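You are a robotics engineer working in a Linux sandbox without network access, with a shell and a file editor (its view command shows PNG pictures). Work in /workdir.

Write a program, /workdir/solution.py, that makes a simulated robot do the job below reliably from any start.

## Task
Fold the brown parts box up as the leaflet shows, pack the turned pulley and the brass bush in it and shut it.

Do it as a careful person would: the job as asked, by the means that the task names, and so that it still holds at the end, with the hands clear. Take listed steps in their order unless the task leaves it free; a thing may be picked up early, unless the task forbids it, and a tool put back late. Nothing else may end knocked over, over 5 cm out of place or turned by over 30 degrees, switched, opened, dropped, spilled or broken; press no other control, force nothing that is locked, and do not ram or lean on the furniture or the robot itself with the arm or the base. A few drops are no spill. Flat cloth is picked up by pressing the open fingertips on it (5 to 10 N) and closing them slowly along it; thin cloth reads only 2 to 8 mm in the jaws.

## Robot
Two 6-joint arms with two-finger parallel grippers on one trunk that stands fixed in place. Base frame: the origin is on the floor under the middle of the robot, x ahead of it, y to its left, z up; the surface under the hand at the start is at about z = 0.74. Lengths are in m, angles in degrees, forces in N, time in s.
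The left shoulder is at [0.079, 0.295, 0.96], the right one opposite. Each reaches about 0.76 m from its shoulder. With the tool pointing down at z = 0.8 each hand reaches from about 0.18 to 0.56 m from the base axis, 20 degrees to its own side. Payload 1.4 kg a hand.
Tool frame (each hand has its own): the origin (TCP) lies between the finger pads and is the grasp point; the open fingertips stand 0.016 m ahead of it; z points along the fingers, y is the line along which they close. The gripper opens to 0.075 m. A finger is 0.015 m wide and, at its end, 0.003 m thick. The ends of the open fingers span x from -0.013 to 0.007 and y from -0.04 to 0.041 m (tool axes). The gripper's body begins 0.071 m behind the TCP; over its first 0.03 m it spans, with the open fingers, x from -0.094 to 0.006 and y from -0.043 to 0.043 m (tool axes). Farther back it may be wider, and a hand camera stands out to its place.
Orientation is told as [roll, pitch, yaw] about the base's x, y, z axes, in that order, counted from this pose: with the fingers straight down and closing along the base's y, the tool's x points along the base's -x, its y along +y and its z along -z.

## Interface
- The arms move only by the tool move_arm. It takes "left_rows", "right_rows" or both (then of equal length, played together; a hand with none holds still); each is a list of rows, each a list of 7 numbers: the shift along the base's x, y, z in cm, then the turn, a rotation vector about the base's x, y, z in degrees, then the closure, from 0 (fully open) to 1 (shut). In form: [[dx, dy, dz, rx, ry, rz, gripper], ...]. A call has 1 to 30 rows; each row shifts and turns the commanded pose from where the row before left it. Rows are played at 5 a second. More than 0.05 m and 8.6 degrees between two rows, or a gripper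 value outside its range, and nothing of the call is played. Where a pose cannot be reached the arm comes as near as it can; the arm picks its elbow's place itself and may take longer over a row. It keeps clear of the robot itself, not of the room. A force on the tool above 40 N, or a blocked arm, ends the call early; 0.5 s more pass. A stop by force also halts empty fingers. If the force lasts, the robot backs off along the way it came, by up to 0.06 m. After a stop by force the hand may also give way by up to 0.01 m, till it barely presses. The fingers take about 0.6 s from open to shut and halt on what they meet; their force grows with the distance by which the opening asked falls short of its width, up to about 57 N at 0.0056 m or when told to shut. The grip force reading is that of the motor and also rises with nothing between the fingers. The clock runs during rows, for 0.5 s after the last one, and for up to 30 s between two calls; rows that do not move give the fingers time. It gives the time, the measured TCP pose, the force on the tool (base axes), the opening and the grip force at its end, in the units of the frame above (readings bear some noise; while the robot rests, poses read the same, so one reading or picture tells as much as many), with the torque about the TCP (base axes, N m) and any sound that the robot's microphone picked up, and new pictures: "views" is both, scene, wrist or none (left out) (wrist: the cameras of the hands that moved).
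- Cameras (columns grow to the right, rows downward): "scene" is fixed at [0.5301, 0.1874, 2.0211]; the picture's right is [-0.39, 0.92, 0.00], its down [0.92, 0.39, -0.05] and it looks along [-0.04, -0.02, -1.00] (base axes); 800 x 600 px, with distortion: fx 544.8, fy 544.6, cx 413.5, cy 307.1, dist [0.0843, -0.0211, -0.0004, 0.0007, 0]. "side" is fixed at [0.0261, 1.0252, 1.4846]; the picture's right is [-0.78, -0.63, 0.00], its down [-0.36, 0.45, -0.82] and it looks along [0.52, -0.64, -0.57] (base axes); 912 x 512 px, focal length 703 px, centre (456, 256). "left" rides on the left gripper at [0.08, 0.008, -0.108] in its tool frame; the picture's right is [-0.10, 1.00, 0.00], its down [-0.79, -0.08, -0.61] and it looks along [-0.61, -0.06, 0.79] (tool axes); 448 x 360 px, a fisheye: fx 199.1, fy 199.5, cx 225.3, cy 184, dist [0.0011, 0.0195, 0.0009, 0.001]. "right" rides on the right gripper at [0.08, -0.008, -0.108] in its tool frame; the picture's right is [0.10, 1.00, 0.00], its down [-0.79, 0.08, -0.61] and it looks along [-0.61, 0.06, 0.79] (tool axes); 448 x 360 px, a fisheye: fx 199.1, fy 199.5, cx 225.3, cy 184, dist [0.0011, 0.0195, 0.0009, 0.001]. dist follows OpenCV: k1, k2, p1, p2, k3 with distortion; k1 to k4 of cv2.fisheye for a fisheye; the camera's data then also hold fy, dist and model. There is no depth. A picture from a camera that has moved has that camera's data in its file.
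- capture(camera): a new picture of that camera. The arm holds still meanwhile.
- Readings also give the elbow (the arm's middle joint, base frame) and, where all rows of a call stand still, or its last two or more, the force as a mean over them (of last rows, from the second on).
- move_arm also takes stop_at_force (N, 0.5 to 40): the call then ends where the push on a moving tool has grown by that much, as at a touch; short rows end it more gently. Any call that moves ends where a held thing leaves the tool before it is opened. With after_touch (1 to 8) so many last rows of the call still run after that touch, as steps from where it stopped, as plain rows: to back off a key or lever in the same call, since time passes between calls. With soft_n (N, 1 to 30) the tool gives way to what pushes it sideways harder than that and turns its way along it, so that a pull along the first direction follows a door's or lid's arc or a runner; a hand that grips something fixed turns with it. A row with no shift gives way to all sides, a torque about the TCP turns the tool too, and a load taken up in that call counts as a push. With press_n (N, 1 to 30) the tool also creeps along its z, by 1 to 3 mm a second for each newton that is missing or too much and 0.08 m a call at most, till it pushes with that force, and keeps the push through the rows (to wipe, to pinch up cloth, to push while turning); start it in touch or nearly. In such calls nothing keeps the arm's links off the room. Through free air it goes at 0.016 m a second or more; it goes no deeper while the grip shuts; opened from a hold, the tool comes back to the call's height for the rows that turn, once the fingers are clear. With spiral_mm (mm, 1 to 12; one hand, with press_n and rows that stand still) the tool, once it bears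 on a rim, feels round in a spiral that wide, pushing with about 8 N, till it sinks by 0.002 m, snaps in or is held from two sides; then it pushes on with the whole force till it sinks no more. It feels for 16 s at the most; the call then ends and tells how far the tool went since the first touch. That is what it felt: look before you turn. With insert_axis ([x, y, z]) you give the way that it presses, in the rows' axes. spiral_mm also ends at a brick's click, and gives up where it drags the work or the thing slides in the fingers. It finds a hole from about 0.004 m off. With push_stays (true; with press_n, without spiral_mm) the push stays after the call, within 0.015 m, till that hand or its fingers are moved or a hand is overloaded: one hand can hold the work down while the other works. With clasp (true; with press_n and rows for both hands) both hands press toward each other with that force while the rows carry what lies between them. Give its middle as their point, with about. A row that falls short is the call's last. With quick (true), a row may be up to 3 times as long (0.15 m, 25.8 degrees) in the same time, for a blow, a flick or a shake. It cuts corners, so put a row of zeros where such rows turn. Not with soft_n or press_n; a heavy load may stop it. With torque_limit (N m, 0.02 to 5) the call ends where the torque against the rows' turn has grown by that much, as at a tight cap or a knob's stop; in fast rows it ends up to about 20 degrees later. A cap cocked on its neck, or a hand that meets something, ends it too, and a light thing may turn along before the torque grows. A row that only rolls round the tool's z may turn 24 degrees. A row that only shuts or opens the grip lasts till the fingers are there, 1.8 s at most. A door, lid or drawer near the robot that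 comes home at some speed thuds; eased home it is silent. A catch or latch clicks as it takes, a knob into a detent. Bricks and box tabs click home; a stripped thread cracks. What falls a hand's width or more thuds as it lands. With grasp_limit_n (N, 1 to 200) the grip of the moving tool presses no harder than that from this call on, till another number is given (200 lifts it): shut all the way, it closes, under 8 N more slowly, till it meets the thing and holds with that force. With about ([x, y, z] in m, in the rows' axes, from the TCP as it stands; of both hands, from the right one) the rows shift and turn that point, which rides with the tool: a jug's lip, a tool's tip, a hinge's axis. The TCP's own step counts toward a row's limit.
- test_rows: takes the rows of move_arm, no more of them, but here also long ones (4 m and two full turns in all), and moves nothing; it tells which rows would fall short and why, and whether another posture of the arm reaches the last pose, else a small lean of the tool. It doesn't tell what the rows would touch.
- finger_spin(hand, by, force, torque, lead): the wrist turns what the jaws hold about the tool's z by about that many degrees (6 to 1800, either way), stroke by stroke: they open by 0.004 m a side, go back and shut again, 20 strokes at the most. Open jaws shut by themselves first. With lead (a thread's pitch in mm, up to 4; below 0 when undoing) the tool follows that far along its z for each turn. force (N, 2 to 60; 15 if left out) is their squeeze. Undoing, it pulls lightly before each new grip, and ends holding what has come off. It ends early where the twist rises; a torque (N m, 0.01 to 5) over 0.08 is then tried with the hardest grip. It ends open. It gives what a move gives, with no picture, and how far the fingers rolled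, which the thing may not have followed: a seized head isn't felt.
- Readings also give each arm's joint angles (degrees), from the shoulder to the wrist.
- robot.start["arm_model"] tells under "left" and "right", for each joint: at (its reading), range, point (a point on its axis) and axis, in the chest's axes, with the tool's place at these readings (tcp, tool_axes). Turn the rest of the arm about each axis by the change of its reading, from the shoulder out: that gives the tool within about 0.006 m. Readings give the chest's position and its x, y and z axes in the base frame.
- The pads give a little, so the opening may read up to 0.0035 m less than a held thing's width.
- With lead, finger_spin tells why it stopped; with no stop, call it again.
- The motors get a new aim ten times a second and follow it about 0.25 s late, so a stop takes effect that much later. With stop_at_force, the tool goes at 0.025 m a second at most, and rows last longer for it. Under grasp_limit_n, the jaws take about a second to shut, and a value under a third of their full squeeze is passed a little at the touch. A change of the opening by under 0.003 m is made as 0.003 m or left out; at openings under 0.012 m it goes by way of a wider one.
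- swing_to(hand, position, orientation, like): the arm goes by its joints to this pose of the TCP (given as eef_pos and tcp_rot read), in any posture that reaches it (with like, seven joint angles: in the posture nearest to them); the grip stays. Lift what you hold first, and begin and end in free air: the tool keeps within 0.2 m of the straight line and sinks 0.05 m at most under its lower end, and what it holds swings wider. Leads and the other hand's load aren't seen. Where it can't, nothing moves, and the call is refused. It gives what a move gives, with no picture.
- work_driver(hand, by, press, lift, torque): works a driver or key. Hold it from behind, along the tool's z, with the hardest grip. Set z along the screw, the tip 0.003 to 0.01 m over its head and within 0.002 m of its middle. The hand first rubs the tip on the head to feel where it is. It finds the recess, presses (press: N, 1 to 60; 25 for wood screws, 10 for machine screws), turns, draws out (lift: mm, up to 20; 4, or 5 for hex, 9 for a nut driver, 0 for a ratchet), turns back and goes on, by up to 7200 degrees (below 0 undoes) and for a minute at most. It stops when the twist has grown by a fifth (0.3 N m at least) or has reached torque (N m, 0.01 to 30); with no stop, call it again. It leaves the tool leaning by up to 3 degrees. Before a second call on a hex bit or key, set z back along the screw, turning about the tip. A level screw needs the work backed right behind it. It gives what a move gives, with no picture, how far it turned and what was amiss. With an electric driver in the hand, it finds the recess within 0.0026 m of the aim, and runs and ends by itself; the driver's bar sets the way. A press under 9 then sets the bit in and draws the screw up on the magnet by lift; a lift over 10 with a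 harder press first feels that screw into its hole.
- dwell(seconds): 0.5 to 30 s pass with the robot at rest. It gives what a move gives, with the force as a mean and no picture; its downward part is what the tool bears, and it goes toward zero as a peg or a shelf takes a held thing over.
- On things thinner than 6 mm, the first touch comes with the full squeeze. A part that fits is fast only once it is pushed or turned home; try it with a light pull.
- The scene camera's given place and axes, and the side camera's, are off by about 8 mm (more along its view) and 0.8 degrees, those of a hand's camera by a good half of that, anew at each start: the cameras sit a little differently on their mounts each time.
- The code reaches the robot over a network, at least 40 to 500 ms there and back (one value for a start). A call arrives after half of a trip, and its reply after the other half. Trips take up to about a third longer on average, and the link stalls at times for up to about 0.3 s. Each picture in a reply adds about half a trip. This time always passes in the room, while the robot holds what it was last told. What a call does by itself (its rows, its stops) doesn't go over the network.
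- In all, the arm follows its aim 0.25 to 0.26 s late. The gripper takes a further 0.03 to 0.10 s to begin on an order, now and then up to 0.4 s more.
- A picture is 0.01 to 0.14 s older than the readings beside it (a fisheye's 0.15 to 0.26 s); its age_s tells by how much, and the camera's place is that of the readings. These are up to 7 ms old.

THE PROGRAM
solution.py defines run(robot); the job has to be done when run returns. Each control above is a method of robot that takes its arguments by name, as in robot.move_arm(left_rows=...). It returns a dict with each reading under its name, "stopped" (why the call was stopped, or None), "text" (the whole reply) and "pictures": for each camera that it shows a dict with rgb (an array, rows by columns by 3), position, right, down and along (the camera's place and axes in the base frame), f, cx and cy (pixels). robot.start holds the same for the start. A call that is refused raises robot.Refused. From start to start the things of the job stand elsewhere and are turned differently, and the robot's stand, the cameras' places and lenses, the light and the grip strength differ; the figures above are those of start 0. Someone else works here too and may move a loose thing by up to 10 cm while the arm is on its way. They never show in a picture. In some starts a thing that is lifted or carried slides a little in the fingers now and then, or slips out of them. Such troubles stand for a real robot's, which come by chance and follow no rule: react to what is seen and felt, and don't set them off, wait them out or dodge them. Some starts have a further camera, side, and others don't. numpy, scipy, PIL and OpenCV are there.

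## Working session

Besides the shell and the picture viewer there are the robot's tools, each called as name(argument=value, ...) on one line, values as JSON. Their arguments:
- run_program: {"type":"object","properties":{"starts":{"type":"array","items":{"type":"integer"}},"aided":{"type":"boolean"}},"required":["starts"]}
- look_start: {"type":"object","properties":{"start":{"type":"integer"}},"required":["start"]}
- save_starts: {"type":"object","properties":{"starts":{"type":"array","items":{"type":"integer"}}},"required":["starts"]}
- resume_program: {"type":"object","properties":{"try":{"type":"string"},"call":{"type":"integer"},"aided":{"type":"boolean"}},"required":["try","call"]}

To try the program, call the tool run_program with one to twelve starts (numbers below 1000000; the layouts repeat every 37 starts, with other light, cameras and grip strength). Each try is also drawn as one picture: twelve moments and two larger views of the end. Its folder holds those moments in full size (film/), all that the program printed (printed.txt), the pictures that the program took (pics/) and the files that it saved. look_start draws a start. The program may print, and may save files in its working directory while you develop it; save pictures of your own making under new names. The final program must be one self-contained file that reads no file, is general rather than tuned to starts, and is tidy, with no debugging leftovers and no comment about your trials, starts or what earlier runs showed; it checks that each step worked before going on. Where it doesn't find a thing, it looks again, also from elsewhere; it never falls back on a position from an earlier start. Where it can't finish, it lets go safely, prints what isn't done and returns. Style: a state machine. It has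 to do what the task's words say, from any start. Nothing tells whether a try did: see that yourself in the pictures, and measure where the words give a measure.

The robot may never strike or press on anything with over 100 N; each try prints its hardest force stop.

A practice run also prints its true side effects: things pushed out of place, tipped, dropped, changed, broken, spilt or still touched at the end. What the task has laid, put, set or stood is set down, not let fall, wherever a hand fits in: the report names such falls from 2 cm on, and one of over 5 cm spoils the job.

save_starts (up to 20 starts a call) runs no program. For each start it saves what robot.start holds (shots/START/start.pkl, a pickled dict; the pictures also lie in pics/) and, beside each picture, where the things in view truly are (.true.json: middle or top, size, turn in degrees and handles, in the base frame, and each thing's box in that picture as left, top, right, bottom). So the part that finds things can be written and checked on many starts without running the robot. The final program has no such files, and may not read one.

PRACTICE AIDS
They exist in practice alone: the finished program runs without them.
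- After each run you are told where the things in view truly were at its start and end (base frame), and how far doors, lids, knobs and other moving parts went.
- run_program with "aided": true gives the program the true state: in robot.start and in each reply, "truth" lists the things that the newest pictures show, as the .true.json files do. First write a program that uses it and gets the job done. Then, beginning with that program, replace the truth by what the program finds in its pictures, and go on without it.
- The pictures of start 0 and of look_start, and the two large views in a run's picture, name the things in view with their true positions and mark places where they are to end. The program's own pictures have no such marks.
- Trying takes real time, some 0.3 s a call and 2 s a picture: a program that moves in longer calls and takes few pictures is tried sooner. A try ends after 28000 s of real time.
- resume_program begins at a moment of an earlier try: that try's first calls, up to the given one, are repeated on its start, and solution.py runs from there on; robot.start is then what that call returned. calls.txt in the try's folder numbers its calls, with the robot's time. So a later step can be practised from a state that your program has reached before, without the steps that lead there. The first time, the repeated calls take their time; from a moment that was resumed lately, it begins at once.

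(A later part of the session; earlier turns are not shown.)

run_program(starts=[3766,3769,3767,3749,3755,3738,3739,3742,3747,3748,3750,3753], aided=true)

```text
start 3766: the program ran to its end; ended at 1451 s after 632 calls; force stops 1, the hardest at 40 N; side effects: none; picture: runs/115_start3766/film.png
truly, at the start (base frame, m): brown parts box middle [0.38, -0.04, 0.741], turned -109.0 degrees; turned pulley middle [0.439, -0.313, 0.748], turned -30.0 degrees; brown parts box inside top [0.381, -0.04, 0.743], turned -109.0 degrees; brass bush middle [0.318, -0.257, 0.749], turned 129.0 degrees; brown parts box wall top middle [0.264, 0.001, 0.741], turned to -0.0 degrees (shut 90.0, open 0.0); brown parts box front wall middle [0.294, -0.01, 0.741], turned to -0.0 degrees (shut 90.0, open 0.0); brown parts box inner wall middle [0.234, 0.012, 0.741], turned to -0.0 degrees (shut 90.0, open 0.0); brown parts box left front ear middle [0.337, 0.103, 0.741], turned to -0.0 degrees (shut 90.0, open 0.0); brown parts box right front ear middle [0.257, -0.124, 0.741], turned to -0.0 degrees (shut 90.0, open 0.0); brown parts box left side middle [0.42, 0.074, 0.741], turned to -0.0 degrees (shut 90.0, open 0.0); brown parts box right side middle [0.34, -0.154, 0.741], turned to -0.0 degrees (shut 90.0, open 0.0); brown parts box back wall middle [0.466, -0.07, 0.741], turned to -0.0 degrees (shut 90.0, open 0.0); brown parts box right back ear middle [0.423, -0.182, 0.741], turned to 0.0 degrees (shut 90.0, open 0.0); brown parts box left back ear middle [0.502, 0.045, 0.741], turned to 0.0 degrees (shut 90.0, open 0.0); brown parts box right lid wing middle [0.513, -0.201, 0.741], turned to 0.0 degrees (shut 90.0, open 0.0); brown parts box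 lid middle [0.546, -0.098, 0.741], turned to -0.0 degrees (shut 90.0, open 0.0)
truly, at the end (base frame, m): brown parts box middle [0.343, -0.171, 0.741], turned 9.0 degrees; turned pulley middle [0.304, -0.174, 0.751], turned -12.0 degrees; brown parts box inside top [0.342, -0.169, 0.743], turned 9.0 degrees; brass bush middle [0.366, -0.164, 0.752], turned 105.0 degrees; leaflet middle [0.524, 0.401, 0.873], turned -104.0 degrees; brown parts box left front ear middle [0.29, -0.239, 0.771], turned to 89.6 degrees (shut 90.0, open 0.0); brown parts box wall top middle [0.352, -0.229, 0.8], turned to 82.7 degrees (shut 90.0, open 0.0); brown parts box front wall middle [0.352, -0.232, 0.771], turned to 89.6 degrees (shut 90.0, open 0.0); brown parts box left side middle [0.252, -0.186, 0.771], turned to 89.6 degrees (shut 90.0, open 0.0); brown parts box left lid wing middle [0.259, -0.18, 0.78], turned to 99.6 degrees (shut 90.0, open 0.0); brown parts box inner wall middle [0.351, -0.225, 0.772], turned to 96.8 degrees (shut 90.0, open 0.0); brown parts box lid flap middle [0.351, -0.221, 0.776], turned to 88.1 degrees (shut 90.0, open 0.0); brown parts box lid middle [0.341, -0.164, 0.8], turned to 91.4 degrees (shut 90.0, open 0.0); brown parts box right front ear middle [0.413, -0.219, 0.771], turned to 89.6 degrees (shut 90.0, open 0.0); brown parts box left back ear middle [0.272, -0.123, 0.771], turned to 89.5 degrees (shut 90.0, open 0.0); brown parts box back wall middle [0.333, -0.109, 0.771], turned to 87.8 degrees (shut 90.0, open 0.0)
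truly, parts that move: brown parts box wall top turns from 90 (shut) to 0 (open) degrees: -0 at the start, -0 to 98.5 on the way, 82.7 at the end; brown parts box front wall turns from 90 (shut) to 0 (open) degrees: -0 at the start, -0.1 to 90.9 on the way, 89.6 at the end; brown parts box inner wall turns from 90 (shut) to 0 (open) degrees: -0 at the start, -0 to 110.5 on the way, 96.8 at the end; brown parts box left front ear turns from 90 (shut) to 0 (open) degrees: -0 at the start, -34 to 140.1 on the way, 89.6 at the end; brown parts box right front ear turns from 90 (shut) to 0 (open) degrees: -0 at the start, -38.4 to 139.2 on the way, 89.6 at the end; brown parts box left side turns from 90 (shut) to 0 (open) degrees: -0 at the start, -0 to 148.4 on the way, 89.6 at the end; brown parts box right side turns from 90 (shut) to 0 (open) degrees: -0 at the start, -0 to 149.6 on the way, 90 at the end; brown parts box back wall turns from 90 (shut) to 0 (open) degrees: -0 at the start, -2.2 to 90.4 on the way, 87.8 at the end
flap: stopped in row 6 (left hand): the force on the tool passed its limit at 40 N (the readings are from after the stop); the commanded pose is now the measured one
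The box is folded, packed and shut.

start 3769: the program ran to its end; ended at 1408 s after 690 calls; force stops 0; side effects: none; picture: runs/115_start3769/film.png
truly, at the start (base frame, m): brown parts box middle [0.348, 0.081, 0.741], turned -154.0 degrees; turned pulley middle [0.266, -0.115, 0.748], turned 175.0 degrees; brown parts box inside top [0.349, 0.079, 0.743], turned -154.0 degrees; brass bush middle [0.244, -0.22, 0.749], turned -104.0 degrees; brown parts box right lid wing middle [0.33, -0.127, 0.741], turned to 0.0 degrees (shut 90.0, open 0.0); brown parts box front wall middle [0.308, 0.162, 0.741], turned to -0.0 degrees (shut 90.0, open 0.0); brown parts box right side middle [0.24, 0.028, 0.741], turned to -0.0 degrees (shut 90.0, open 0.0); brown parts box back wall middle [0.388, 0.0, 0.741], turned to -0.0 degrees (shut 90.0, open 0.0); brown parts box wall top middle [0.293, 0.191, 0.741], turned to -0.0 degrees (shut 90.0, open 0.0); brown parts box lid flap middle [0.462, -0.15, 0.741], turned to -0.0 degrees (shut 90.0, open 0.0); brown parts box right front ear middle [0.201, 0.106, 0.741], turned to -0.0 degrees (shut 90.0, open 0.0); brown parts box left side middle [0.456, 0.134, 0.741], turned to -0.0 degrees (shut 90.0, open 0.0); brown parts box inner wall middle [0.279, 0.22, 0.741], turned to -0.0 degrees (shut 90.0, open 0.0); brown parts box lid middle [0.426, -0.077, 0.741], turned to -0.0 degrees (shut 90.0, open 0.0); brown parts box right back ear middle [0.279, -0.051, 0.741], turned to 0.0 degrees (shut 90.0, open 0.0); brown parts box left front ear middle [0.417, 0.213, 0.741], turned to -0.0 degrees (shut 90.0, open 0.0)
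truly, at the end (base frame, m): brown parts box middle [0.358, -0.08, 0.741], turned 1.0 degrees; turned pulley middle [0.32, -0.079, 0.751], turned 165.0 degrees; brown parts box inside top [0.358, -0.078, 0.743], turned 1.0 degrees; brass bush middle [0.385, -0.078, 0.752], turned -177.0 degrees; brown parts box left front ear middle [0.296, -0.139, 0.771], turned to 89.6 degrees (shut 90.0, open 0.0); brown parts box wall top middle [0.358, -0.138, 0.8], turned to 80.7 degrees (shut 90.0, open 0.0); brown parts box front wall middle [0.358, -0.141, 0.771], turned to 89.6 degrees (shut 90.0, open 0.0); brown parts box inner wall middle [0.358, -0.134, 0.772], turned to 98.5 degrees (shut 90.0, open 0.0); brown parts box lid flap middle [0.358, -0.13, 0.776], turned to 88.2 degrees (shut 90.0, open 0.0); brown parts box left side middle [0.266, -0.081, 0.771], turned to 89.5 degrees (shut 90.0, open 0.0); brown parts box left lid wing middle [0.274, -0.076, 0.779], turned to 97.7 degrees (shut 90.0, open 0.0); brown parts box lid middle [0.358, -0.072, 0.8], turned to 91.6 degrees (shut 90.0, open 0.0); leaflet middle [0.598, 0.38, 0.873], turned -85.0 degrees; brown parts box left back ear middle [0.295, -0.022, 0.771], turned to 89.5 degrees (shut 90.0, open 0.0); brown parts box back wall middle [0.357, -0.017, 0.771], turned to 87.8 degrees (shut 90.0, open 0.0); brown parts box right side middle [0.449, -0.079, 0.771], turned to 90.2 degrees (shut 90.0, open 0.0)
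truly, parts that move: brown parts box right lid wing turns from 90 (shut) to 0 (open) degrees: 0 at the start, -0.1 to 171.1 on the way, 101 at the end; brown parts box front wall turns from 90 (shut) to 0 (open) degrees: -0 at the start, -0.1 to 90.9 on the way, 89.6 at the end; brown parts box right side turns from 90 (shut) to 0 (open) degrees: -0 at the start, -0 to 147.2 on the way, 90.2 at the end; brown parts box back wall turns from 90 (shut) to 0 (open) degrees: -0 at the start, -0.8 to 90.4 on the way, 87.8 at the end; brown parts box wall top turns from 90 (shut) to 0 (open) degrees: -0 at the start, -0 to 98.1 on the way, 80.7 at the end; brown parts box lid flap turns from 90 (shut) to 0 (open) degrees: -0 at the start, -0 to 109.3 on the way, 88.2 at the end; brown parts box right front ear turns from 90 (shut) to 0 (open) degrees: -0 at the start, -28.7 to 139.8 on the way, 89.6 at the end; brown parts box left side turns from 90 (shut) to 0 (open) degrees: -0 at the start, -0 to 146.9 on the way, 89.5 at the end
clear: the right arm fell short
clear: the right arm fell short
ears: the left hand cannot reach [463.  98. 112.]
ears: the left hand cannot reach [463.  99. 112.]
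The box is folded, packed and shut.

start 3767: the program ran to its end; ended at 1396 s after 640 calls; force stops 0; side effects: none; picture: runs/115_start3767/film.png
truly, at the start (base frame, m): brown parts box middle [0.464, 0.066, 0.741], turned 56.0 degrees; turned pulley middle [0.321, -0.117, 0.748], turned -62.0 degrees; brown parts box inside top [0.463, 0.067, 0.743], turned 56.0 degrees; brass bush middle [0.229, -0.04, 0.749], turned -2.0 degrees; brown parts box lid middle [0.318, 0.165, 0.741], turned to -0.0 degrees (shut 90.0, open 0.0); brown parts box left lid wing middle [0.256, 0.077, 0.741], turned to 0.0 degrees (shut 90.0, open 0.0); brown parts box back wall middle [0.389, 0.117, 0.741], turned to -0.0 degrees (shut 90.0, open 0.0); brown parts box lid flap middle [0.252, 0.21, 0.741], turned to -0.0 degrees (shut 90.0, open 0.0); brown parts box left back ear middle [0.324, 0.015, 0.741], turned to 0.0 degrees (shut 90.0, open 0.0); brown parts box left side middle [0.397, -0.034, 0.741], turned to -0.0 degrees (shut 90.0, open 0.0); brown parts box right lid wing middle [0.377, 0.255, 0.741], turned to 0.0 degrees (shut 90.0, open 0.0); brown parts box left front ear middle [0.47, -0.083, 0.741], turned to -0.0 degrees (shut 90.0, open 0.0); brown parts box right back ear middle [0.459, 0.215, 0.741], turned to 0.0 degrees (shut 90.0, open 0.0); brown parts box right side middle [0.532, 0.166, 0.741], turned to -0.0 degrees (shut 90.0, open 0.0); brown parts box front wall middle [0.54, 0.015, 0.741], turned to -0.0 degrees (shut 90.0, open 0.0); brown parts box wall top middle [0.566, -0.003, 0.741], turned to -0.0 degrees (shut 90.0, open 0.0)
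truly, at the end (base frame, m): brown parts box middle [0.357, -0.055, 0.741], turned 1.0 degrees; turned pulley middle [0.317, -0.056, 0.751], turned -78.0 degrees; brown parts box inside top [0.357, -0.054, 0.743], turned 1.0 degrees; brown parts box left front ear middle [0.295, -0.114, 0.771], turned to 89.6 degrees (shut 90.0, open 0.0); brown parts box wall top middle [0.358, -0.114, 0.8], turned to 80.7 degrees (shut 90.0, open 0.0); brown parts box front wall middle [0.358, -0.117, 0.771], turned to 89.6 degrees (shut 90.0, open 0.0); brown parts box inner wall middle [0.357, -0.11, 0.772], turned to 98.5 degrees (shut 90.0, open 0.0); brown parts box lid flap middle [0.357, -0.106, 0.776], turned to 88.0 degrees (shut 90.0, open 0.0); brown parts box right front ear middle [0.42, -0.113, 0.771], turned to 89.6 degrees (shut 90.0, open 0.0); brown parts box left side middle [0.265, -0.056, 0.771], turned to 89.3 degrees (shut 90.0, open 0.0); brown parts box left lid wing middle [0.273, -0.052, 0.779], turned to 99.8 degrees (shut 90.0, open 0.0); brown parts box lid middle [0.357, -0.048, 0.8], turned to 91.8 degrees (shut 90.0, open 0.0); brown parts box left back ear middle [0.294, 0.002, 0.771], turned to 89.5 degrees (shut 90.0, open 0.0); brown parts box back wall middle [0.356, 0.007, 0.771], turned to 87.8 degrees (shut 90.0, open 0.0); brown parts box right back ear middle [0.419, 0.004, 0.771], turned to 89.5 degrees (shut 90.0, open 0.0); brown parts box right lid wing middle [0.441, -0.05, 0.779], turned to 97.3 degrees (shut 90.0, open 0.0)
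truly, parts that move: brown parts box lid turns from 90 (shut) to 0 (open) degrees: -0 at the start, -0.1 to 91.8 on the way, 91.8 at the end; brown parts box left lid wing turns from 90 (shut) to 0 (open) degrees: 0 at the start, -0.1 to 169.6 on the way, 99.8 at the end; brown parts box back wall turns from 90 (shut) to 0 (open) degrees: -0 at the start, -0.9 to 90.4 on the way, 87.8 at the end; brown parts box lid flap turns from 90 (shut) to 0 (open) degrees: -0 at the start, -0 to 105.5 on the way, 88 at the end; brown parts box left back ear turns from 90 (shut) to 0 (open) degrees: 0 at the start, -36.3 to 148.1 on the way, 89.5 at the end; brown parts box left side turns from 90 (shut) to 0 (open) degrees: -0 at the start, -0 to 149 on the way, 89.3 at the end; brown parts box right lid wing turns from 90 (shut) to 0 (open) degrees: 0 at the start, 0 to 165.3 on the way, 97.3 at the end; brown parts box left front ear turns from 90 (shut) to 0 (open) degrees: -0 at the start, -36.4 to 139.9 on the way, 89.6 at the end
The box is folded, packed and shut.

start 3749: the program ran to its end; ended at 1254 s after 591 calls; force stops 0; side effects: none; picture: runs/115_start3749/film.png
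truly, at the start (base frame, m): brown parts box middle [0.457, 0.135, 0.741], turned -114.0 degrees; turned pulley middle [0.329, -0.044, 0.748], turned 120.0 degrees; brown parts box inside top [0.459, 0.135, 0.743], turned -114.0 degrees; brass bush middle [0.44, -0.135, 0.749], turned 174.0 degrees; brown parts box inner wall middle [0.315, 0.198, 0.741], turned to -0.0 degrees (shut 90.0, open 0.0); brown parts box wall top middle [0.345, 0.185, 0.741], turned to -0.0 degrees (shut 90.0, open 0.0); brown parts box front wall middle [0.374, 0.172, 0.741], turned to -0.0 degrees (shut 90.0, open 0.0); brown parts box right front ear middle [0.329, 0.06, 0.741], turned to -0.0 degrees (shut 90.0, open 0.0); brown parts box right side middle [0.409, 0.025, 0.741], turned to -0.0 degrees (shut 90.0, open 0.0); brown parts box left front ear middle [0.426, 0.281, 0.741], turned to -0.0 degrees (shut 90.0, open 0.0); brown parts box left side middle [0.506, 0.246, 0.741], turned to -0.0 degrees (shut 90.0, open 0.0); brown parts box back wall middle [0.54, 0.099, 0.741], turned to -0.0 degrees (shut 90.0, open 0.0); brown parts box right back ear middle [0.489, -0.01, 0.741], turned to 0.0 degrees (shut 90.0, open 0.0); brown parts box left back ear middle [0.586, 0.21, 0.741], turned to 0.0 degrees (shut 90.0, open 0.0); brown parts box lid middle [0.619, 0.064, 0.741], turned to -0.0 degrees (shut 90.0, open 0.0); brown parts box right lid wing middle [0.578, -0.036, 0.741], turned to 0.0 degrees (shut 90.0, open 0.0)
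truly, at the end (base frame, m): brown parts box middle [0.359, -0.078, 0.741], turned -4.0 degrees; turned pulley middle [0.321, -0.074, 0.751], turned 70.0 degrees; brown parts box inside top [0.359, -0.077, 0.743], turned -4.0 degrees; brown parts box left front ear middle [0.292, -0.132, 0.771], turned to 89.6 degrees (shut 90.0, open 0.0); brown parts box wall top middle [0.355, -0.137, 0.8], turned to 80.5 degrees (shut 90.0, open 0.0); brown parts box front wall middle [0.354, -0.14, 0.771], turned to 89.6 degrees (shut 90.0, open 0.0); brown parts box inner wall middle [0.355, -0.133, 0.772], turned to 98.7 degrees (shut 90.0, open 0.0); brown parts box lid flap middle [0.355, -0.128, 0.777], turned to 88.6 degrees (shut 90.0, open 0.0); brown parts box right front ear middle [0.417, -0.141, 0.771], turned to 89.6 degrees (shut 90.0, open 0.0); brown parts box left lid wing middle [0.276, -0.069, 0.78], turned to 101.8 degrees (shut 90.0, open 0.0); brown parts box left side middle [0.267, -0.072, 0.771], turned to 89.2 degrees (shut 90.0, open 0.0); brown parts box lid middle [0.359, -0.071, 0.801], turned to 91.1 degrees (shut 90.0, open 0.0); brown parts box left back ear middle [0.3, -0.016, 0.771], turned to 89.5 degrees (shut 90.0, open 0.0); brown parts box back wall middle [0.363, -0.016, 0.771], turned to 87.8 degrees (shut 90.0, open 0.0); brown parts box right back ear middle [0.425, -0.024, 0.771], turned to 89.5 degrees (shut 90.0, open 0.0); brown parts box right lid wing middle [0.442, -0.08, 0.78], turned to 99.3 degrees (shut 90.0, open 0.0)
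truly, parts that move: brown parts box inner wall turns from 90 (shut) to 0 (open) degrees: -0 at the start, -0 to 107.7 on the way, 98.7 at the end; brown parts box wall top turns from 90 (shut) to 0 (open) degrees: -0 at the start, -0 to 98.3 on the way, 80.5 at the end; brown parts box front wall turns from 90 (shut) to 0 (open) degrees: -0 at the start, -0.1 to 90.9 on the way, 89.6 at the end; brown parts box right front ear turns from 90 (shut) to 0 (open) degrees: -0 at the start, -39.7 to 140 on the way, 89.6 at the end; brown parts box right side turns from 90 (shut) to 0 (open) degrees: -0 at the start, -0 to 149.9 on the way, 89.7 at the end; brown parts box left front ear turns from 90 (shut) to 0 (open) degrees: -0 at the start, -27.5 to 139.6 on the way, 89.6 at the end; brown parts box left side turns from 90 (shut) to 0 (open) degrees: -0 at the start, -0.1 to 146.3 on the way, 89.2 at the end; brown parts box back wall turns from 90 (shut) to 0 (open) degrees: -0 at the start, -1.8 to 90.4 on the way, 87.8 at the end
The box is folded, packed and shut.

start 3755: the program ran to its end; ended at 1403 s after 616 calls; force stops 0; side effects: none; picture: runs/115_start3755/film.png
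truly, at the start (base frame, m): brown parts box middle [0.385, 0.255, 0.741], turned -164.0 degrees; turned pulley middle [0.253, -0.077, 0.748], turned 53.0 degrees; brown parts box inside top [0.385, 0.254, 0.743], turned -164.0 degrees; brass bush middle [0.377, -0.155, 0.749], turned -50.0 degrees; brown parts box right side middle [0.269, 0.222, 0.741], turned to -0.0 degrees (shut 90.0, open 0.0); brown parts box right front ear middle [0.245, 0.306, 0.741], turned to -0.0 degrees (shut 90.0, open 0.0); brown parts box front wall middle [0.36, 0.342, 0.741], turned to -0.0 degrees (shut 90.0, open 0.0); brown parts box right back ear middle [0.293, 0.138, 0.741], turned to 0.0 degrees (shut 90.0, open 0.0); brown parts box back wall middle [0.41, 0.168, 0.741], turned to -0.0 degrees (shut 90.0, open 0.0); brown parts box wall top middle [0.351, 0.373, 0.741], turned to -0.0 degrees (shut 90.0, open 0.0); brown parts box inner wall middle [0.342, 0.404, 0.741], turned to -0.0 degrees (shut 90.0, open 0.0); brown parts box right lid wing middle [0.331, 0.053, 0.741], turned to 0.0 degrees (shut 90.0, open 0.0); brown parts box left side middle [0.501, 0.289, 0.741], turned to -0.0 degrees (shut 90.0, open 0.0); brown parts box lid middle [0.434, 0.086, 0.741], turned to -0.0 degrees (shut 90.0, open 0.0); brown parts box left front ear middle [0.476, 0.373, 0.741], turned to -0.0 degrees (shut 90.0, open 0.0); brown parts box left back ear middle [0.525, 0.204, 0.741], turned to 0.0 degrees (shut 90.0, open 0.0)
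truly, at the end (base frame, m): brown parts box middle [0.365, -0.066, 0.741], turned 1.0 degrees; turned pulley middle [0.328, -0.066, 0.751], turned -19.0 degrees; brown parts box inside top [0.365, -0.064, 0.743], turned 1.0 degrees; brass bush middle [0.389, -0.063, 0.752], turned -73.0 degrees; brown parts box left front ear middle [0.304, -0.125, 0.771], turned to 89.6 degrees (shut 90.0, open 0.0); brown parts box wall top middle [0.366, -0.124, 0.8], turned to 80.7 degrees (shut 90.0, open 0.0); brown parts box front wall middle [0.366, -0.127, 0.771], turned to 89.6 degrees (shut 90.0, open 0.0); brown parts box inner wall middle [0.366, -0.12, 0.772], turned to 98.5 degrees (shut 90.0, open 0.0); brown parts box lid flap middle [0.366, -0.116, 0.776], turned to 88.3 degrees (shut 90.0, open 0.0); brown parts box left side middle [0.273, -0.067, 0.771], turned to 89.2 degrees (shut 90.0, open 0.0); brown parts box left lid wing middle [0.283, -0.063, 0.78], turned to 101.7 degrees (shut 90.0, open 0.0); brown parts box right front ear middle [0.429, -0.123, 0.771], turned to 89.6 degrees (shut 90.0, open 0.0); brown parts box lid middle [0.365, -0.059, 0.8], turned to 91.5 degrees (shut 90.0, open 0.0); brown parts box left back ear middle [0.302, -0.008, 0.771], turned to 89.5 degrees (shut 90.0, open 0.0); brown parts box back wall middle [0.364, -0.003, 0.771], turned to 87.8 degrees (shut 90.0, open 0.0); brown parts box right back ear middle [0.427, -0.006, 0.771], turned to 89.5 degrees (shut 90.0, open 0.0)
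truly, parts that move: brown parts box right side turns from 90 (shut) to 0 (open) degrees: -0 at the start, -0 to 147.4 on the way, 89.7 at the end; brown parts box right front ear turns from 90 (shut) to 0 (open) degrees: -0 at the start, -29.3 to 139.6 on the way, 89.6 at the end; brown parts box front wall turns from 90 (shut) to 0 (open) degrees: -0 at the start, -0.1 to 91 on the way, 89.6 at the end; brown parts box right back ear turns from 90 (shut) to 0 (open) degrees: 0 at the start, -29.3 to 148.1 on the way, 89.5 at the end; brown parts box back wall turns from 90 (shut) to 0 (open) degrees: -0 at the start, -0.7 to 90.4 on the way, 87.8 at the end; brown parts box wall top turns from 90 (shut) to 0 (open) degrees: -0 at the start, -0 to 96.8 on the way, 80.7 at the end; brown parts box inner wall turns from 90 (shut) to 0 (open) degrees: -0 at the start, -0 to 110.2 on the way, 98.5 at the end; brown parts box right lid wing turns from 90 (shut) to 0 (open) degrees: 0 at the start, 0 to 169.6 on the way, 100.1 at the end
The box is folded, packed and shut.

start 3738: the program ran to its end; ended at 1373 s after 626 calls; force stops 0; side effects: none; picture: runs/115_start3738/film.png
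truly, at the start (base frame, m): brown parts box middle [0.42, 0.079, 0.741], turned -121.0 degrees; turned pulley middle [0.302, -0.2, 0.748], turned 146.0 degrees; brown parts box inside top [0.421, 0.078, 0.743], turned -121.0 degrees; brass bush middle [0.331, -0.103, 0.749], turned 164.0 degrees; brown parts box front wall middle [0.342, 0.127, 0.741], turned to -0.0 degrees (shut 90.0, open 0.0); brown parts box wall top middle [0.315, 0.143, 0.741], turned to -0.0 degrees (shut 90.0, open 0.0); brown parts box inner wall middle [0.287, 0.16, 0.741], turned to -0.0 degrees (shut 90.0, open 0.0); brown parts box left front ear middle [0.408, 0.228, 0.741], turned to -0.0 degrees (shut 90.0, open 0.0); brown parts box left side middle [0.483, 0.182, 0.741], turned to -0.0 degrees (shut 90.0, open 0.0); brown parts box right side middle [0.356, -0.024, 0.741], turned to -0.0 degrees (shut 90.0, open 0.0); brown parts box right front ear middle [0.282, 0.022, 0.741], turned to -0.0 degrees (shut 90.0, open 0.0); brown parts box right back ear middle [0.431, -0.069, 0.741], turned to 0.0 degrees (shut 90.0, open 0.0); brown parts box back wall middle [0.497, 0.032, 0.741], turned to -0.0 degrees (shut 90.0, open 0.0); brown parts box left back ear middle [0.557, 0.136, 0.741], turned to 0.0 degrees (shut 90.0, open 0.0); brown parts box right lid wing middle [0.516, -0.106, 0.741], turned to 0.0 degrees (shut 90.0, open 0.0); brown parts box lid middle [0.57, -0.013, 0.741], turned to -0.0 degrees (shut 90.0, open 0.0)
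truly, at the end (base frame, m): brown parts box middle [0.349, -0.059, 0.741], turned -1.0 degrees; brown parts box inside top [0.349, -0.057, 0.743], turned -1.0 degrees; brass bush middle [0.373, -0.056, 0.752], turned 104.0 degrees; brown parts box left front ear middle [0.286, -0.116, 0.771], turned to 89.6 degrees (shut 90.0, open 0.0); brown parts box wall top middle [0.348, -0.117, 0.8], turned to 80.0 degrees (shut 90.0, open 0.0); brown parts box front wall middle [0.348, -0.12, 0.771], turned to 89.6 degrees (shut 90.0, open 0.0); brown parts box inner wall middle [0.348, -0.113, 0.772], turned to 99.2 degrees (shut 90.0, open 0.0); brown parts box lid flap middle [0.348, -0.109, 0.777], turned to 88.4 degrees (shut 90.0, open 0.0); brown parts box right front ear middle [0.41, -0.118, 0.771], turned to 89.6 degrees (shut 90.0, open 0.0); brown parts box left side middle [0.257, -0.057, 0.771], turned to 89.2 degrees (shut 90.0, open 0.0); brown parts box left lid wing middle [0.266, -0.053, 0.78], turned to 99.7 degrees (shut 90.0, open 0.0); brown parts box left back ear middle [0.287, 0.001, 0.771], turned to 89.5 degrees (shut 90.0, open 0.0); brown parts box back wall middle [0.35, 0.004, 0.771], turned to 87.8 degrees (shut 90.0, open 0.0); brown parts box lid middle [0.349, -0.051, 0.8], turned to 91.3 degrees (shut 90.0, open 0.0); brown parts box right back ear middle [0.412, -0.001, 0.771], turned to 89.5 degrees (shut 90.0, open 0.0); brown parts box right lid wing middle [0.433, -0.056, 0.78], turned to 99.1 degrees (shut 90.0, open 0.0)
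truly, parts that move: brown parts box front wall turns from 90 (shut) to 0 (open) degrees: -0 at the start, -0.2 to 90.8 on the way, 89.6 at the end; brown parts box wall top turns from 90 (shut) to 0 (open) degrees: -0 at the start, -0 to 97.2 on the way, 80 at the end; brown parts box inner wall turns from 90 (shut) to 0 (open) degrees: -0 at the start, -0 to 111.2 on the way, 99.2 at the end; brown parts box left front ear turns from 90 (shut) to 0 (open) degrees: -0 at the start, -31.3 to 139.1 on the way, 89.6 at the end; brown parts box left side turns from 90 (shut) to 0 (open) degrees: -0 at the start, -0 to 147.8 on the way, 89.2 at the end; brown parts box right side turns from 90 (shut) to 0 (open) degrees: -0 at the start, -0 to 149.3 on the way, 89.6 at the end; brown parts box right front ear turns from 90 (shut) to 0 (open) degrees: -0 at the start, -37.5 to 140.2 on the way, 89.6 at the end; brown parts box right back ear turns from 90 (shut) to 0 (open) degrees: 0 at the start, -37.5 to 147.6 on the way, 89.5 at the end
The box is folded, packed and shut.

start 3739: the program ran to its end; ended at 1371 s after 622 calls; force stops 0; side effects: none; picture: runs/115_start3739/film.png
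truly, at the start (base frame, m): brown parts box middle [0.345, 0.261, 0.741], turned 23.0 degrees; turned pulley middle [0.274, -0.133, 0.748], turned -126.0 degrees; brown parts box inside top [0.345, 0.263, 0.743], turned 23.0 degrees; brass bush middle [0.373, 0.022, 0.749], turned 128.0 degrees; brown parts box left back ear middle [0.2, 0.296, 0.741], turned to 0.0 degrees (shut 90.0, open 0.0); brown parts box back wall middle [0.31, 0.345, 0.741], turned to -0.0 degrees (shut 90.0, open 0.0); brown parts box left side middle [0.234, 0.215, 0.741], turned to -0.0 degrees (shut 90.0, open 0.0); brown parts box left lid wing middle [0.177, 0.385, 0.741], turned to 0.0 degrees (shut 90.0, open 0.0); brown parts box lid middle [0.277, 0.424, 0.741], turned to -0.0 degrees (shut 90.0, open 0.0); brown parts box left front ear middle [0.268, 0.134, 0.741], turned to -0.0 degrees (shut 90.0, open 0.0); brown parts box front wall middle [0.38, 0.178, 0.741], turned to -0.0 degrees (shut 90.0, open 0.0); brown parts box right back ear middle [0.422, 0.389, 0.741], turned to 0.0 degrees (shut 90.0, open 0.0); brown parts box right side middle [0.456, 0.308, 0.741], turned to -0.0 degrees (shut 90.0, open 0.0); brown parts box wall top middle [0.393, 0.148, 0.741], turned to -0.0 degrees (shut 90.0, open 0.0); brown parts box right lid wing middle [0.376, 0.468, 0.741], turned to 0.0 degrees (shut 90.0, open 0.0); brown parts box lid flap middle [0.246, 0.499, 0.741], turned to -0.0 degrees (shut 90.0, open 0.0)
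truly, at the end (base frame, m): brown parts box middle [0.361, -0.059, 0.741], turned 0.0 degrees; turned pulley middle [0.319, -0.061, 0.751], turned 169.0 degrees; brown parts box inside top [0.361, -0.058, 0.743], turned 0.0 degrees; brass bush middle [0.387, -0.06, 0.752], turned 31.0 degrees; brown parts box left front ear middle [0.299, -0.118, 0.771], turned to 89.6 degrees (shut 90.0, open 0.0); brown parts box wall top middle [0.361, -0.118, 0.8], turned to 86.6 degrees (shut 90.0, open 0.0); brown parts box front wall middle [0.361, -0.121, 0.771], turned to 89.5 degrees (shut 90.0, open 0.0); brown parts box inner wall middle [0.361, -0.114, 0.771], turned to 92.7 degrees (shut 90.0, open 0.0); brown parts box lid flap middle [0.361, -0.11, 0.775], turned to 87.7 degrees (shut 90.0, open 0.0); brown parts box right front ear middle [0.423, -0.117, 0.771], turned to 89.6 degrees (shut 90.0, open 0.0); brown parts box left side middle [0.269, -0.06, 0.771], turned to 89.6 degrees (shut 90.0, open 0.0); brown parts box left lid wing middle [0.278, -0.056, 0.779], turned to 101.6 degrees (shut 90.0, open 0.0); brown parts box lid middle [0.361, -0.052, 0.8], turned to 92.1 degrees (shut 90.0, open 0.0); brown parts box left back ear middle [0.298, -0.001, 0.771], turned to 89.5 degrees (shut 90.0, open 0.0); brown parts box back wall middle [0.36, 0.003, 0.771], turned to 87.8 degrees (shut 90.0, open 0.0); brown parts box right back ear middle [0.422, 0.0, 0.771], turned to 89.5 degrees (shut 90.0, open 0.0)
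truly, parts that move: brown parts box left back ear turns from 90 (shut) to 0 (open) degrees: 0 at the start, -30.8 to 148.2 on the way, 89.5 at the end; brown parts box back wall turns from 90 (shut) to 0 (open) degrees: -0 at the start, -1.2 to 90.4 on the way, 87.8 at the end; brown parts box left side turns from 90 (shut) to 0 (open) degrees: -0 at the start, -0 to 147.7 on the way, 89.6 at the end; brown parts box left lid wing turns from 90 (shut) to 0 (open) degrees: 0 at the start, 0 to 172 on the way, 101.6 at the end; brown parts box lid turns from 90 (shut) to 0 (open) degrees: -0 at the start, -0.1 to 92.1 on the way, 92.1 at the end; brown parts box left front ear turns from 90 (shut) to 0 (open) degrees: -0 at the start, -30.8 to 139.4 on the way, 89.6 at the end; brown parts box front wall turns from 90 (shut) to 0 (open) degrees: -0 at the start, -0.2 to 90.9 on the way, 89.5 at the end; brown parts box right back ear turns from 90 (shut) to 0 (open) degrees: 0 at the start, -28.2 to 147.8 on the way, 89.5 at the end
The box is folded, packed and shut.

start 3742: the program ran to its end; ended at 1463 s after 658 calls; force stops 0; side effects: none; picture: runs/115_start3742/film.png
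truly, at the start (base frame, m): brown parts box middle [0.424, 0.133, 0.741], turned -138.0 degrees; turned pulley middle [0.353, -0.094, 0.748], turned -40.0 degrees; brown parts box inside top [0.425, 0.132, 0.743], turned -138.0 degrees; brass bush middle [0.314, -0.29, 0.749], turned -77.0 degrees; brown parts box right side middle [0.334, 0.053, 0.741], turned to -0.0 degrees (shut 90.0, open 0.0); brown parts box right front ear middle [0.276, 0.118, 0.741], turned to -0.0 degrees (shut 90.0, open 0.0); brown parts box front wall middle [0.363, 0.201, 0.741], turned to -0.0 degrees (shut 90.0, open 0.0); brown parts box right back ear middle [0.392, -0.013, 0.741], turned to 0.0 degrees (shut 90.0, open 0.0); brown parts box wall top middle [0.342, 0.225, 0.741], turned to -0.0 degrees (shut 90.0, open 0.0); brown parts box inner wall middle [0.321, 0.249, 0.741], turned to -0.0 degrees (shut 90.0, open 0.0); brown parts box back wall middle [0.484, 0.065, 0.741], turned to -0.0 degrees (shut 90.0, open 0.0); brown parts box right lid wing middle [0.463, -0.072, 0.741], turned to 0.0 degrees (shut 90.0, open 0.0); brown parts box left side middle [0.514, 0.214, 0.741], turned to -0.0 degrees (shut 90.0, open 0.0); brown parts box left front ear middle [0.455, 0.279, 0.741], turned to -0.0 degrees (shut 90.0, open 0.0); brown parts box lid middle [0.541, 0.002, 0.741], turned to -0.0 degrees (shut 90.0, open 0.0); brown parts box left back ear middle [0.572, 0.148, 0.741], turned to 0.0 degrees (shut 90.0, open 0.0)
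truly, at the end (base frame, m): brown parts box middle [0.345, -0.07, 0.741], turned 8.0 degrees; turned pulley middle [0.307, -0.074, 0.751], turned 58.0 degrees; brown parts box inside top [0.345, -0.069, 0.743], turned 8.0 degrees; brass bush middle [0.369, -0.063, 0.752], turned -69.0 degrees; brown parts box left front ear middle [0.292, -0.137, 0.771], turned to 89.6 degrees (shut 90.0, open 0.0); brown parts box wall top middle [0.354, -0.128, 0.8], turned to 81.0 degrees (shut 90.0, open 0.0); brown parts box front wall middle [0.354, -0.132, 0.771], turned to 89.6 degrees (shut 90.0, open 0.0); brown parts box inner wall middle [0.353, -0.125, 0.772], turned to 98.2 degrees (shut 90.0, open 0.0); brown parts box lid flap middle [0.353, -0.12, 0.776], turned to 88.2 degrees (shut 90.0, open 0.0); brown parts box left side middle [0.254, -0.084, 0.771], turned to 89.5 degrees (shut 90.0, open 0.0); brown parts box left lid wing middle [0.263, -0.078, 0.78], turned to 101.6 degrees (shut 90.0, open 0.0); brown parts box lid middle [0.344, -0.063, 0.8], turned to 91.5 degrees (shut 90.0, open 0.0); brown parts box right front ear middle [0.415, -0.119, 0.771], turned to 89.6 degrees (shut 90.0, open 0.0); brown parts box back wall middle [0.336, -0.008, 0.771], turned to 87.8 degrees (shut 90.0, open 0.0); brown parts box left back ear middle [0.275, -0.022, 0.771], turned to 89.5 degrees (shut 90.0, open 0.0); brown parts box right back ear middle [0.398, -0.003, 0.771], turned to 89.5 degrees (shut 90.0, open 0.0)
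truly, parts that move: brown parts box right side turns from 90 (shut) to 0 (open) degrees: -0 at the start, -0 to 151.1 on the way, 89.9 at the end; brown parts box right front ear turns from 90 (shut) to 0 (open) degrees: -0 at the start, -44.3 to 140.2 on the way, 89.6 at the end; brown parts box front wall turns from 90 (shut) to 0 (open) degrees: -0 at the start, -0.2 to 90.6 on the way, 89.6 at the end; brown parts box right back ear turns from 90 (shut) to 0 (open) degrees: 0 at the start, -44.3 to 147.7 on the way, 89.5 at the end; brown parts box wall top turns from 90 (shut) to 0 (open) degrees: -0 at the start, -0 to 97 on the way, 81 at the end; brown parts box inner wall turns from 90 (shut) to 0 (open) degrees: -0 at the start, -0 to 109.9 on the way, 98.2 at the end; brown parts box back wall turns from 90 (shut) to 0 (open) degrees: -0 at the start, -2 to 90.4 on the way, 87.8 at the end; brown parts box right lid wing turns from 90 (shut) to 0 (open) degrees: 0 at the start, 0 to 167.3 on the way, 98.8 at the end
pack: the part slipped out of the fingers
pack: the part slipped out of the fingers
The box is folded, packed and shut.

start 3747: the program ran to its end; ended at 1375 s after 627 calls; force stops 0; side effects: none; picture: runs/115_start3747/film.png
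truly, at the start (base frame, m): brown parts box middle [0.341, 0.069, 0.741], turned -101.0 degrees; turned pulley middle [0.417, -0.137, 0.748], turned 157.0 degrees; brown parts box inside top [0.343, 0.068, 0.743], turned -101.0 degrees; brass bush middle [0.46, -0.23, 0.749], turned 157.0 degrees; brown parts box left side middle [0.364, 0.187, 0.741], turned to -0.0 degrees (shut 90.0, open 0.0); brown parts box left back ear middle [0.45, 0.171, 0.741], turned to 0.0 degrees (shut 90.0, open 0.0); brown parts box left front ear middle [0.277, 0.203, 0.741], turned to -0.0 degrees (shut 90.0, open 0.0); brown parts box back wall middle [0.431, 0.052, 0.741], turned to -0.0 degrees (shut 90.0, open 0.0); brown parts box front wall middle [0.252, 0.085, 0.741], turned to -0.0 degrees (shut 90.0, open 0.0); brown parts box wall top middle [0.22, 0.091, 0.741], turned to -0.0 degrees (shut 90.0, open 0.0); brown parts box left lid wing middle [0.537, 0.142, 0.741], turned to 0.0 degrees (shut 90.0, open 0.0); brown parts box inner wall middle [0.189, 0.097, 0.741], turned to -0.0 degrees (shut 90.0, open 0.0); brown parts box lid middle [0.515, 0.036, 0.741], turned to -0.0 degrees (shut 90.0, open 0.0); brown parts box right side middle [0.319, -0.05, 0.741], turned to -0.0 degrees (shut 90.0, open 0.0); brown parts box right back ear middle [0.405, -0.066, 0.741], turned to 0.0 degrees (shut 90.0, open 0.0); brown parts box right front ear middle [0.233, -0.034, 0.741], turned to -0.0 degrees (shut 90.0, open 0.0)
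truly, at the end (base frame, m): brown parts box middle [0.353, -0.061, 0.741], turned -1.0 degrees; turned pulley middle [0.314, -0.057, 0.751], turned 51.0 degrees; brown parts box inside top [0.353, -0.06, 0.743], turned -1.0 degrees; brass bush middle [0.379, -0.06, 0.752], turned 146.0 degrees; brown parts box left front ear middle [0.289, -0.119, 0.771], turned to 89.6 degrees (shut 90.0, open 0.0); brown parts box wall top middle [0.351, -0.12, 0.8], turned to 87.9 degrees (shut 90.0, open 0.0); brown parts box front wall middle [0.351, -0.123, 0.771], turned to 89.5 degrees (shut 90.0, open 0.0); brown parts box inner wall middle [0.351, -0.116, 0.771], turned to 91.4 degrees (shut 90.0, open 0.0); brown parts box lid flap middle [0.351, -0.112, 0.775], turned to 87.7 degrees (shut 90.0, open 0.0); brown parts box right front ear middle [0.414, -0.121, 0.771], turned to 89.6 degrees (shut 90.0, open 0.0); brown parts box left side middle [0.261, -0.06, 0.771], turned to 89.6 degrees (shut 90.0, open 0.0); brown parts box left lid wing middle [0.27, -0.055, 0.779], turned to 100.9 degrees (shut 90.0, open 0.0); brown parts box left back ear middle [0.291, -0.002, 0.771], turned to 89.5 degrees (shut 90.0, open 0.0); brown parts box lid middle [0.353, -0.054, 0.8], turned to 92.1 degrees (shut 90.0, open 0.0); brown parts box back wall middle [0.354, 0.001, 0.771], turned to 87.8 degrees (shut 90.0, open 0.0); brown parts box right back ear middle [0.416, -0.004, 0.771], turned to 89.5 degrees (shut 90.0, open 0.0)
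truly, parts that move: brown parts box left side turns from 90 (shut) to 0 (open) degrees: -0 at the start, -0 to 148.3 on the way, 89.6 at the end; brown parts box left back ear turns from 90 (shut) to 0 (open) degrees: 0 at the start, -33.5 to 147.2 on the way, 89.5 at the end; brown parts box left front ear turns from 90 (shut) to 0 (open) degrees: -0 at the start, -33.6 to 139.8 on the way, 89.6 at the end; brown parts box back wall turns from 90 (shut) to 0 (open) degrees: -0 at the start, -1.3 to 90.4 on the way, 87.8 at the end; brown parts box front wall turns from 90 (shut) to 0 (open) degrees: -0 at the start, -0.5 to 90.5 on the way, 89.5 at the end; brown parts box wall top turns from 90 (shut) to 0 (open) degrees: -0 at the start, -0 to 99.7 on the way, 87.9 at the end; brown parts box left lid wing turns from 90 (shut) to 0 (open) degrees: 0 at the start, 0 to 171.2 on the way, 100.9 at the end; brown parts box inner wall turns from 90 (shut) to 0 (open) degrees: -0 at the start, -0 to 109.8 on the way, 91.4 at the end
The box is folded, packed and shut.

start 3748: the program ran to its end; ended at 1276 s after 596 calls; force stops 0; side effects: none; picture: runs/115_start3748/film.png
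truly, at the start (base frame, m): brown parts box middle [0.454, 0.127, 0.741], turned -170.0 degrees; turned pulley middle [0.592, -0.205, 0.748], turned 77.0 degrees; brown parts box inside top [0.454, 0.126, 0.743], turned -170.0 degrees; brass bush middle [0.383, -0.175, 0.749], turned -36.0 degrees; brown parts box right side middle [0.335, 0.106, 0.741], turned to -0.0 degrees (shut 90.0, open 0.0); brown parts box right front ear middle [0.32, 0.193, 0.741], turned to -0.0 degrees (shut 90.0, open 0.0); brown parts box right back ear middle [0.351, 0.02, 0.741], turned to 0.0 degrees (shut 90.0, open 0.0); brown parts box front wall middle [0.438, 0.217, 0.741], turned to -0.0 degrees (shut 90.0, open 0.0); brown parts box wall top middle [0.433, 0.249, 0.741], turned to -0.0 degrees (shut 90.0, open 0.0); brown parts box back wall middle [0.47, 0.038, 0.741], turned to -0.0 degrees (shut 90.0, open 0.0); brown parts box inner wall middle [0.427, 0.28, 0.741], turned to -0.0 degrees (shut 90.0, open 0.0); brown parts box right lid wing middle [0.379, -0.068, 0.741], turned to 0.0 degrees (shut 90.0, open 0.0); brown parts box lid middle [0.485, -0.046, 0.741], turned to -0.0 degrees (shut 90.0, open 0.0); brown parts box left side middle [0.573, 0.148, 0.741], turned to -0.0 degrees (shut 90.0, open 0.0); brown parts box left front ear middle [0.558, 0.235, 0.741], turned to -0.0 degrees (shut 90.0, open 0.0); brown parts box left back ear middle [0.588, 0.062, 0.741], turned to 0.0 degrees (shut 90.0, open 0.0)
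truly, at the end (base frame, m): brown parts box middle [0.365, -0.059, 0.741], turned 1.0 degrees; turned pulley middle [0.326, -0.059, 0.751], turned 118.0 degrees; brown parts box inside top [0.365, -0.057, 0.743], turned 1.0 degrees; brass bush middle [0.389, -0.056, 0.752], turned -81.0 degrees; brown parts box left front ear middle [0.304, -0.119, 0.771], turned to 89.6 degrees (shut 90.0, open 0.0); brown parts box wall top middle [0.367, -0.118, 0.8], turned to 81.3 degrees (shut 90.0, open 0.0); brown parts box front wall middle [0.367, -0.121, 0.771], turned to 89.6 degrees (shut 90.0, open 0.0); brown parts box inner wall middle [0.367, -0.114, 0.772], turned to 97.9 degrees (shut 90.0, open 0.0); brown parts box lid flap middle [0.366, -0.109, 0.775], turned to 87.7 degrees (shut 90.0, open 0.0); brown parts box left side middle [0.274, -0.061, 0.771], turned to 89.3 degrees (shut 90.0, open 0.0); brown parts box left lid wing middle [0.282, -0.057, 0.779], turned to 99.7 degrees (shut 90.0, open 0.0); brown parts box right front ear middle [0.429, -0.116, 0.771], turned to 89.6 degrees (shut 90.0, open 0.0); brown parts box lid middle [0.365, -0.052, 0.799], turned to 92.2 degrees (shut 90.0, open 0.0); brown parts box left back ear middle [0.302, -0.002, 0.771], turned to 89.5 degrees (shut 90.0, open 0.0); brown parts box back wall middle [0.364, 0.004, 0.771], turned to 87.8 degrees (shut 90.0, open 0.0); brown parts box right back ear middle [0.426, 0.001, 0.771], turned to 89.5 degrees (shut 90.0, open 0.0)
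truly, parts that move: brown parts box right side turns from 90 (shut) to 0 (open) degrees: -0 at the start, -0 to 147.2 on the way, 89.8 at the end; brown parts box right front ear turns from 90 (shut) to 0 (open) degrees: -0 at the start, -28.5 to 139.5 on the way, 89.6 at the end; brown parts box right back ear turns from 90 (shut) to 0 (open) degrees: 0 at the start, -28.4 to 147.6 on the way, 89.5 at the end; brown parts box front wall turns from 90 (shut) to 0 (open) degrees: -0 at the start, -1.6 to 90.9 on the way, 89.6 at the end; brown parts box wall top turns from 90 (shut) to 0 (open) degrees: -0 at the start, -0 to 97.2 on the way, 81.3 at the end; brown parts box back wall turns from 90 (shut) to 0 (open) degrees: -0 at the start, -2.7 to 90.4 on the way, 87.8 at the end; brown parts box inner wall turns from 90 (shut) to 0 (open) degrees: -0 at the start, -0 to 110.6 on the way, 97.9 at the end; brown parts box right lid wing turns from 90 (shut) to 0 (open) degrees: 0 at the start, -0.2 to 165.7 on the way, 97.7 at the end
The box is folded, packed and shut.

start 3750: the program ran to its end; ended at 1163 s after 476 calls; force stops 0; side effects: none; picture: runs/115_start3750/film.png
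truly, at the start (base frame, m): brown parts box middle [0.301, 0.071, 0.741], turned -72.0 degrees; turned pulley middle [0.217, -0.124, 0.748], turned -10.0 degrees; brown parts box inside top [0.302, 0.072, 0.743], turned -72.0 degrees; brass bush middle [0.335, -0.186, 0.749], turned -178.0 degrees; brown parts box back wall middle [0.387, 0.1, 0.741], turned to -0.0 degrees (shut 90.0, open 0.0); brown parts box right front ear middle [0.255, -0.07, 0.741], turned to -0.0 degrees (shut 90.0, open 0.0); brown parts box right side middle [0.338, -0.043, 0.741], turned to -0.0 degrees (shut 90.0, open 0.0); brown parts box left side middle [0.263, 0.186, 0.741], turned to -0.0 degrees (shut 90.0, open 0.0); brown parts box left back ear middle [0.346, 0.213, 0.741], turned to 0.0 degrees (shut 90.0, open 0.0); brown parts box front wall middle [0.214, 0.043, 0.741], turned to -0.0 degrees (shut 90.0, open 0.0); brown parts box left front ear middle [0.18, 0.159, 0.741], turned to -0.0 degrees (shut 90.0, open 0.0); brown parts box wall top middle [0.184, 0.033, 0.741], turned to -0.0 degrees (shut 90.0, open 0.0); brown parts box right back ear middle [0.422, -0.016, 0.741], turned to 0.0 degrees (shut 90.0, open 0.0); brown parts box lid middle [0.468, 0.127, 0.741], turned to -0.0 degrees (shut 90.0, open 0.0); brown parts box left lid wing middle [0.437, 0.23, 0.741], turned to 0.0 degrees (shut 90.0, open 0.0); brown parts box inner wall middle [0.153, 0.023, 0.741], turned to -0.0 degrees (shut 90.0, open 0.0)
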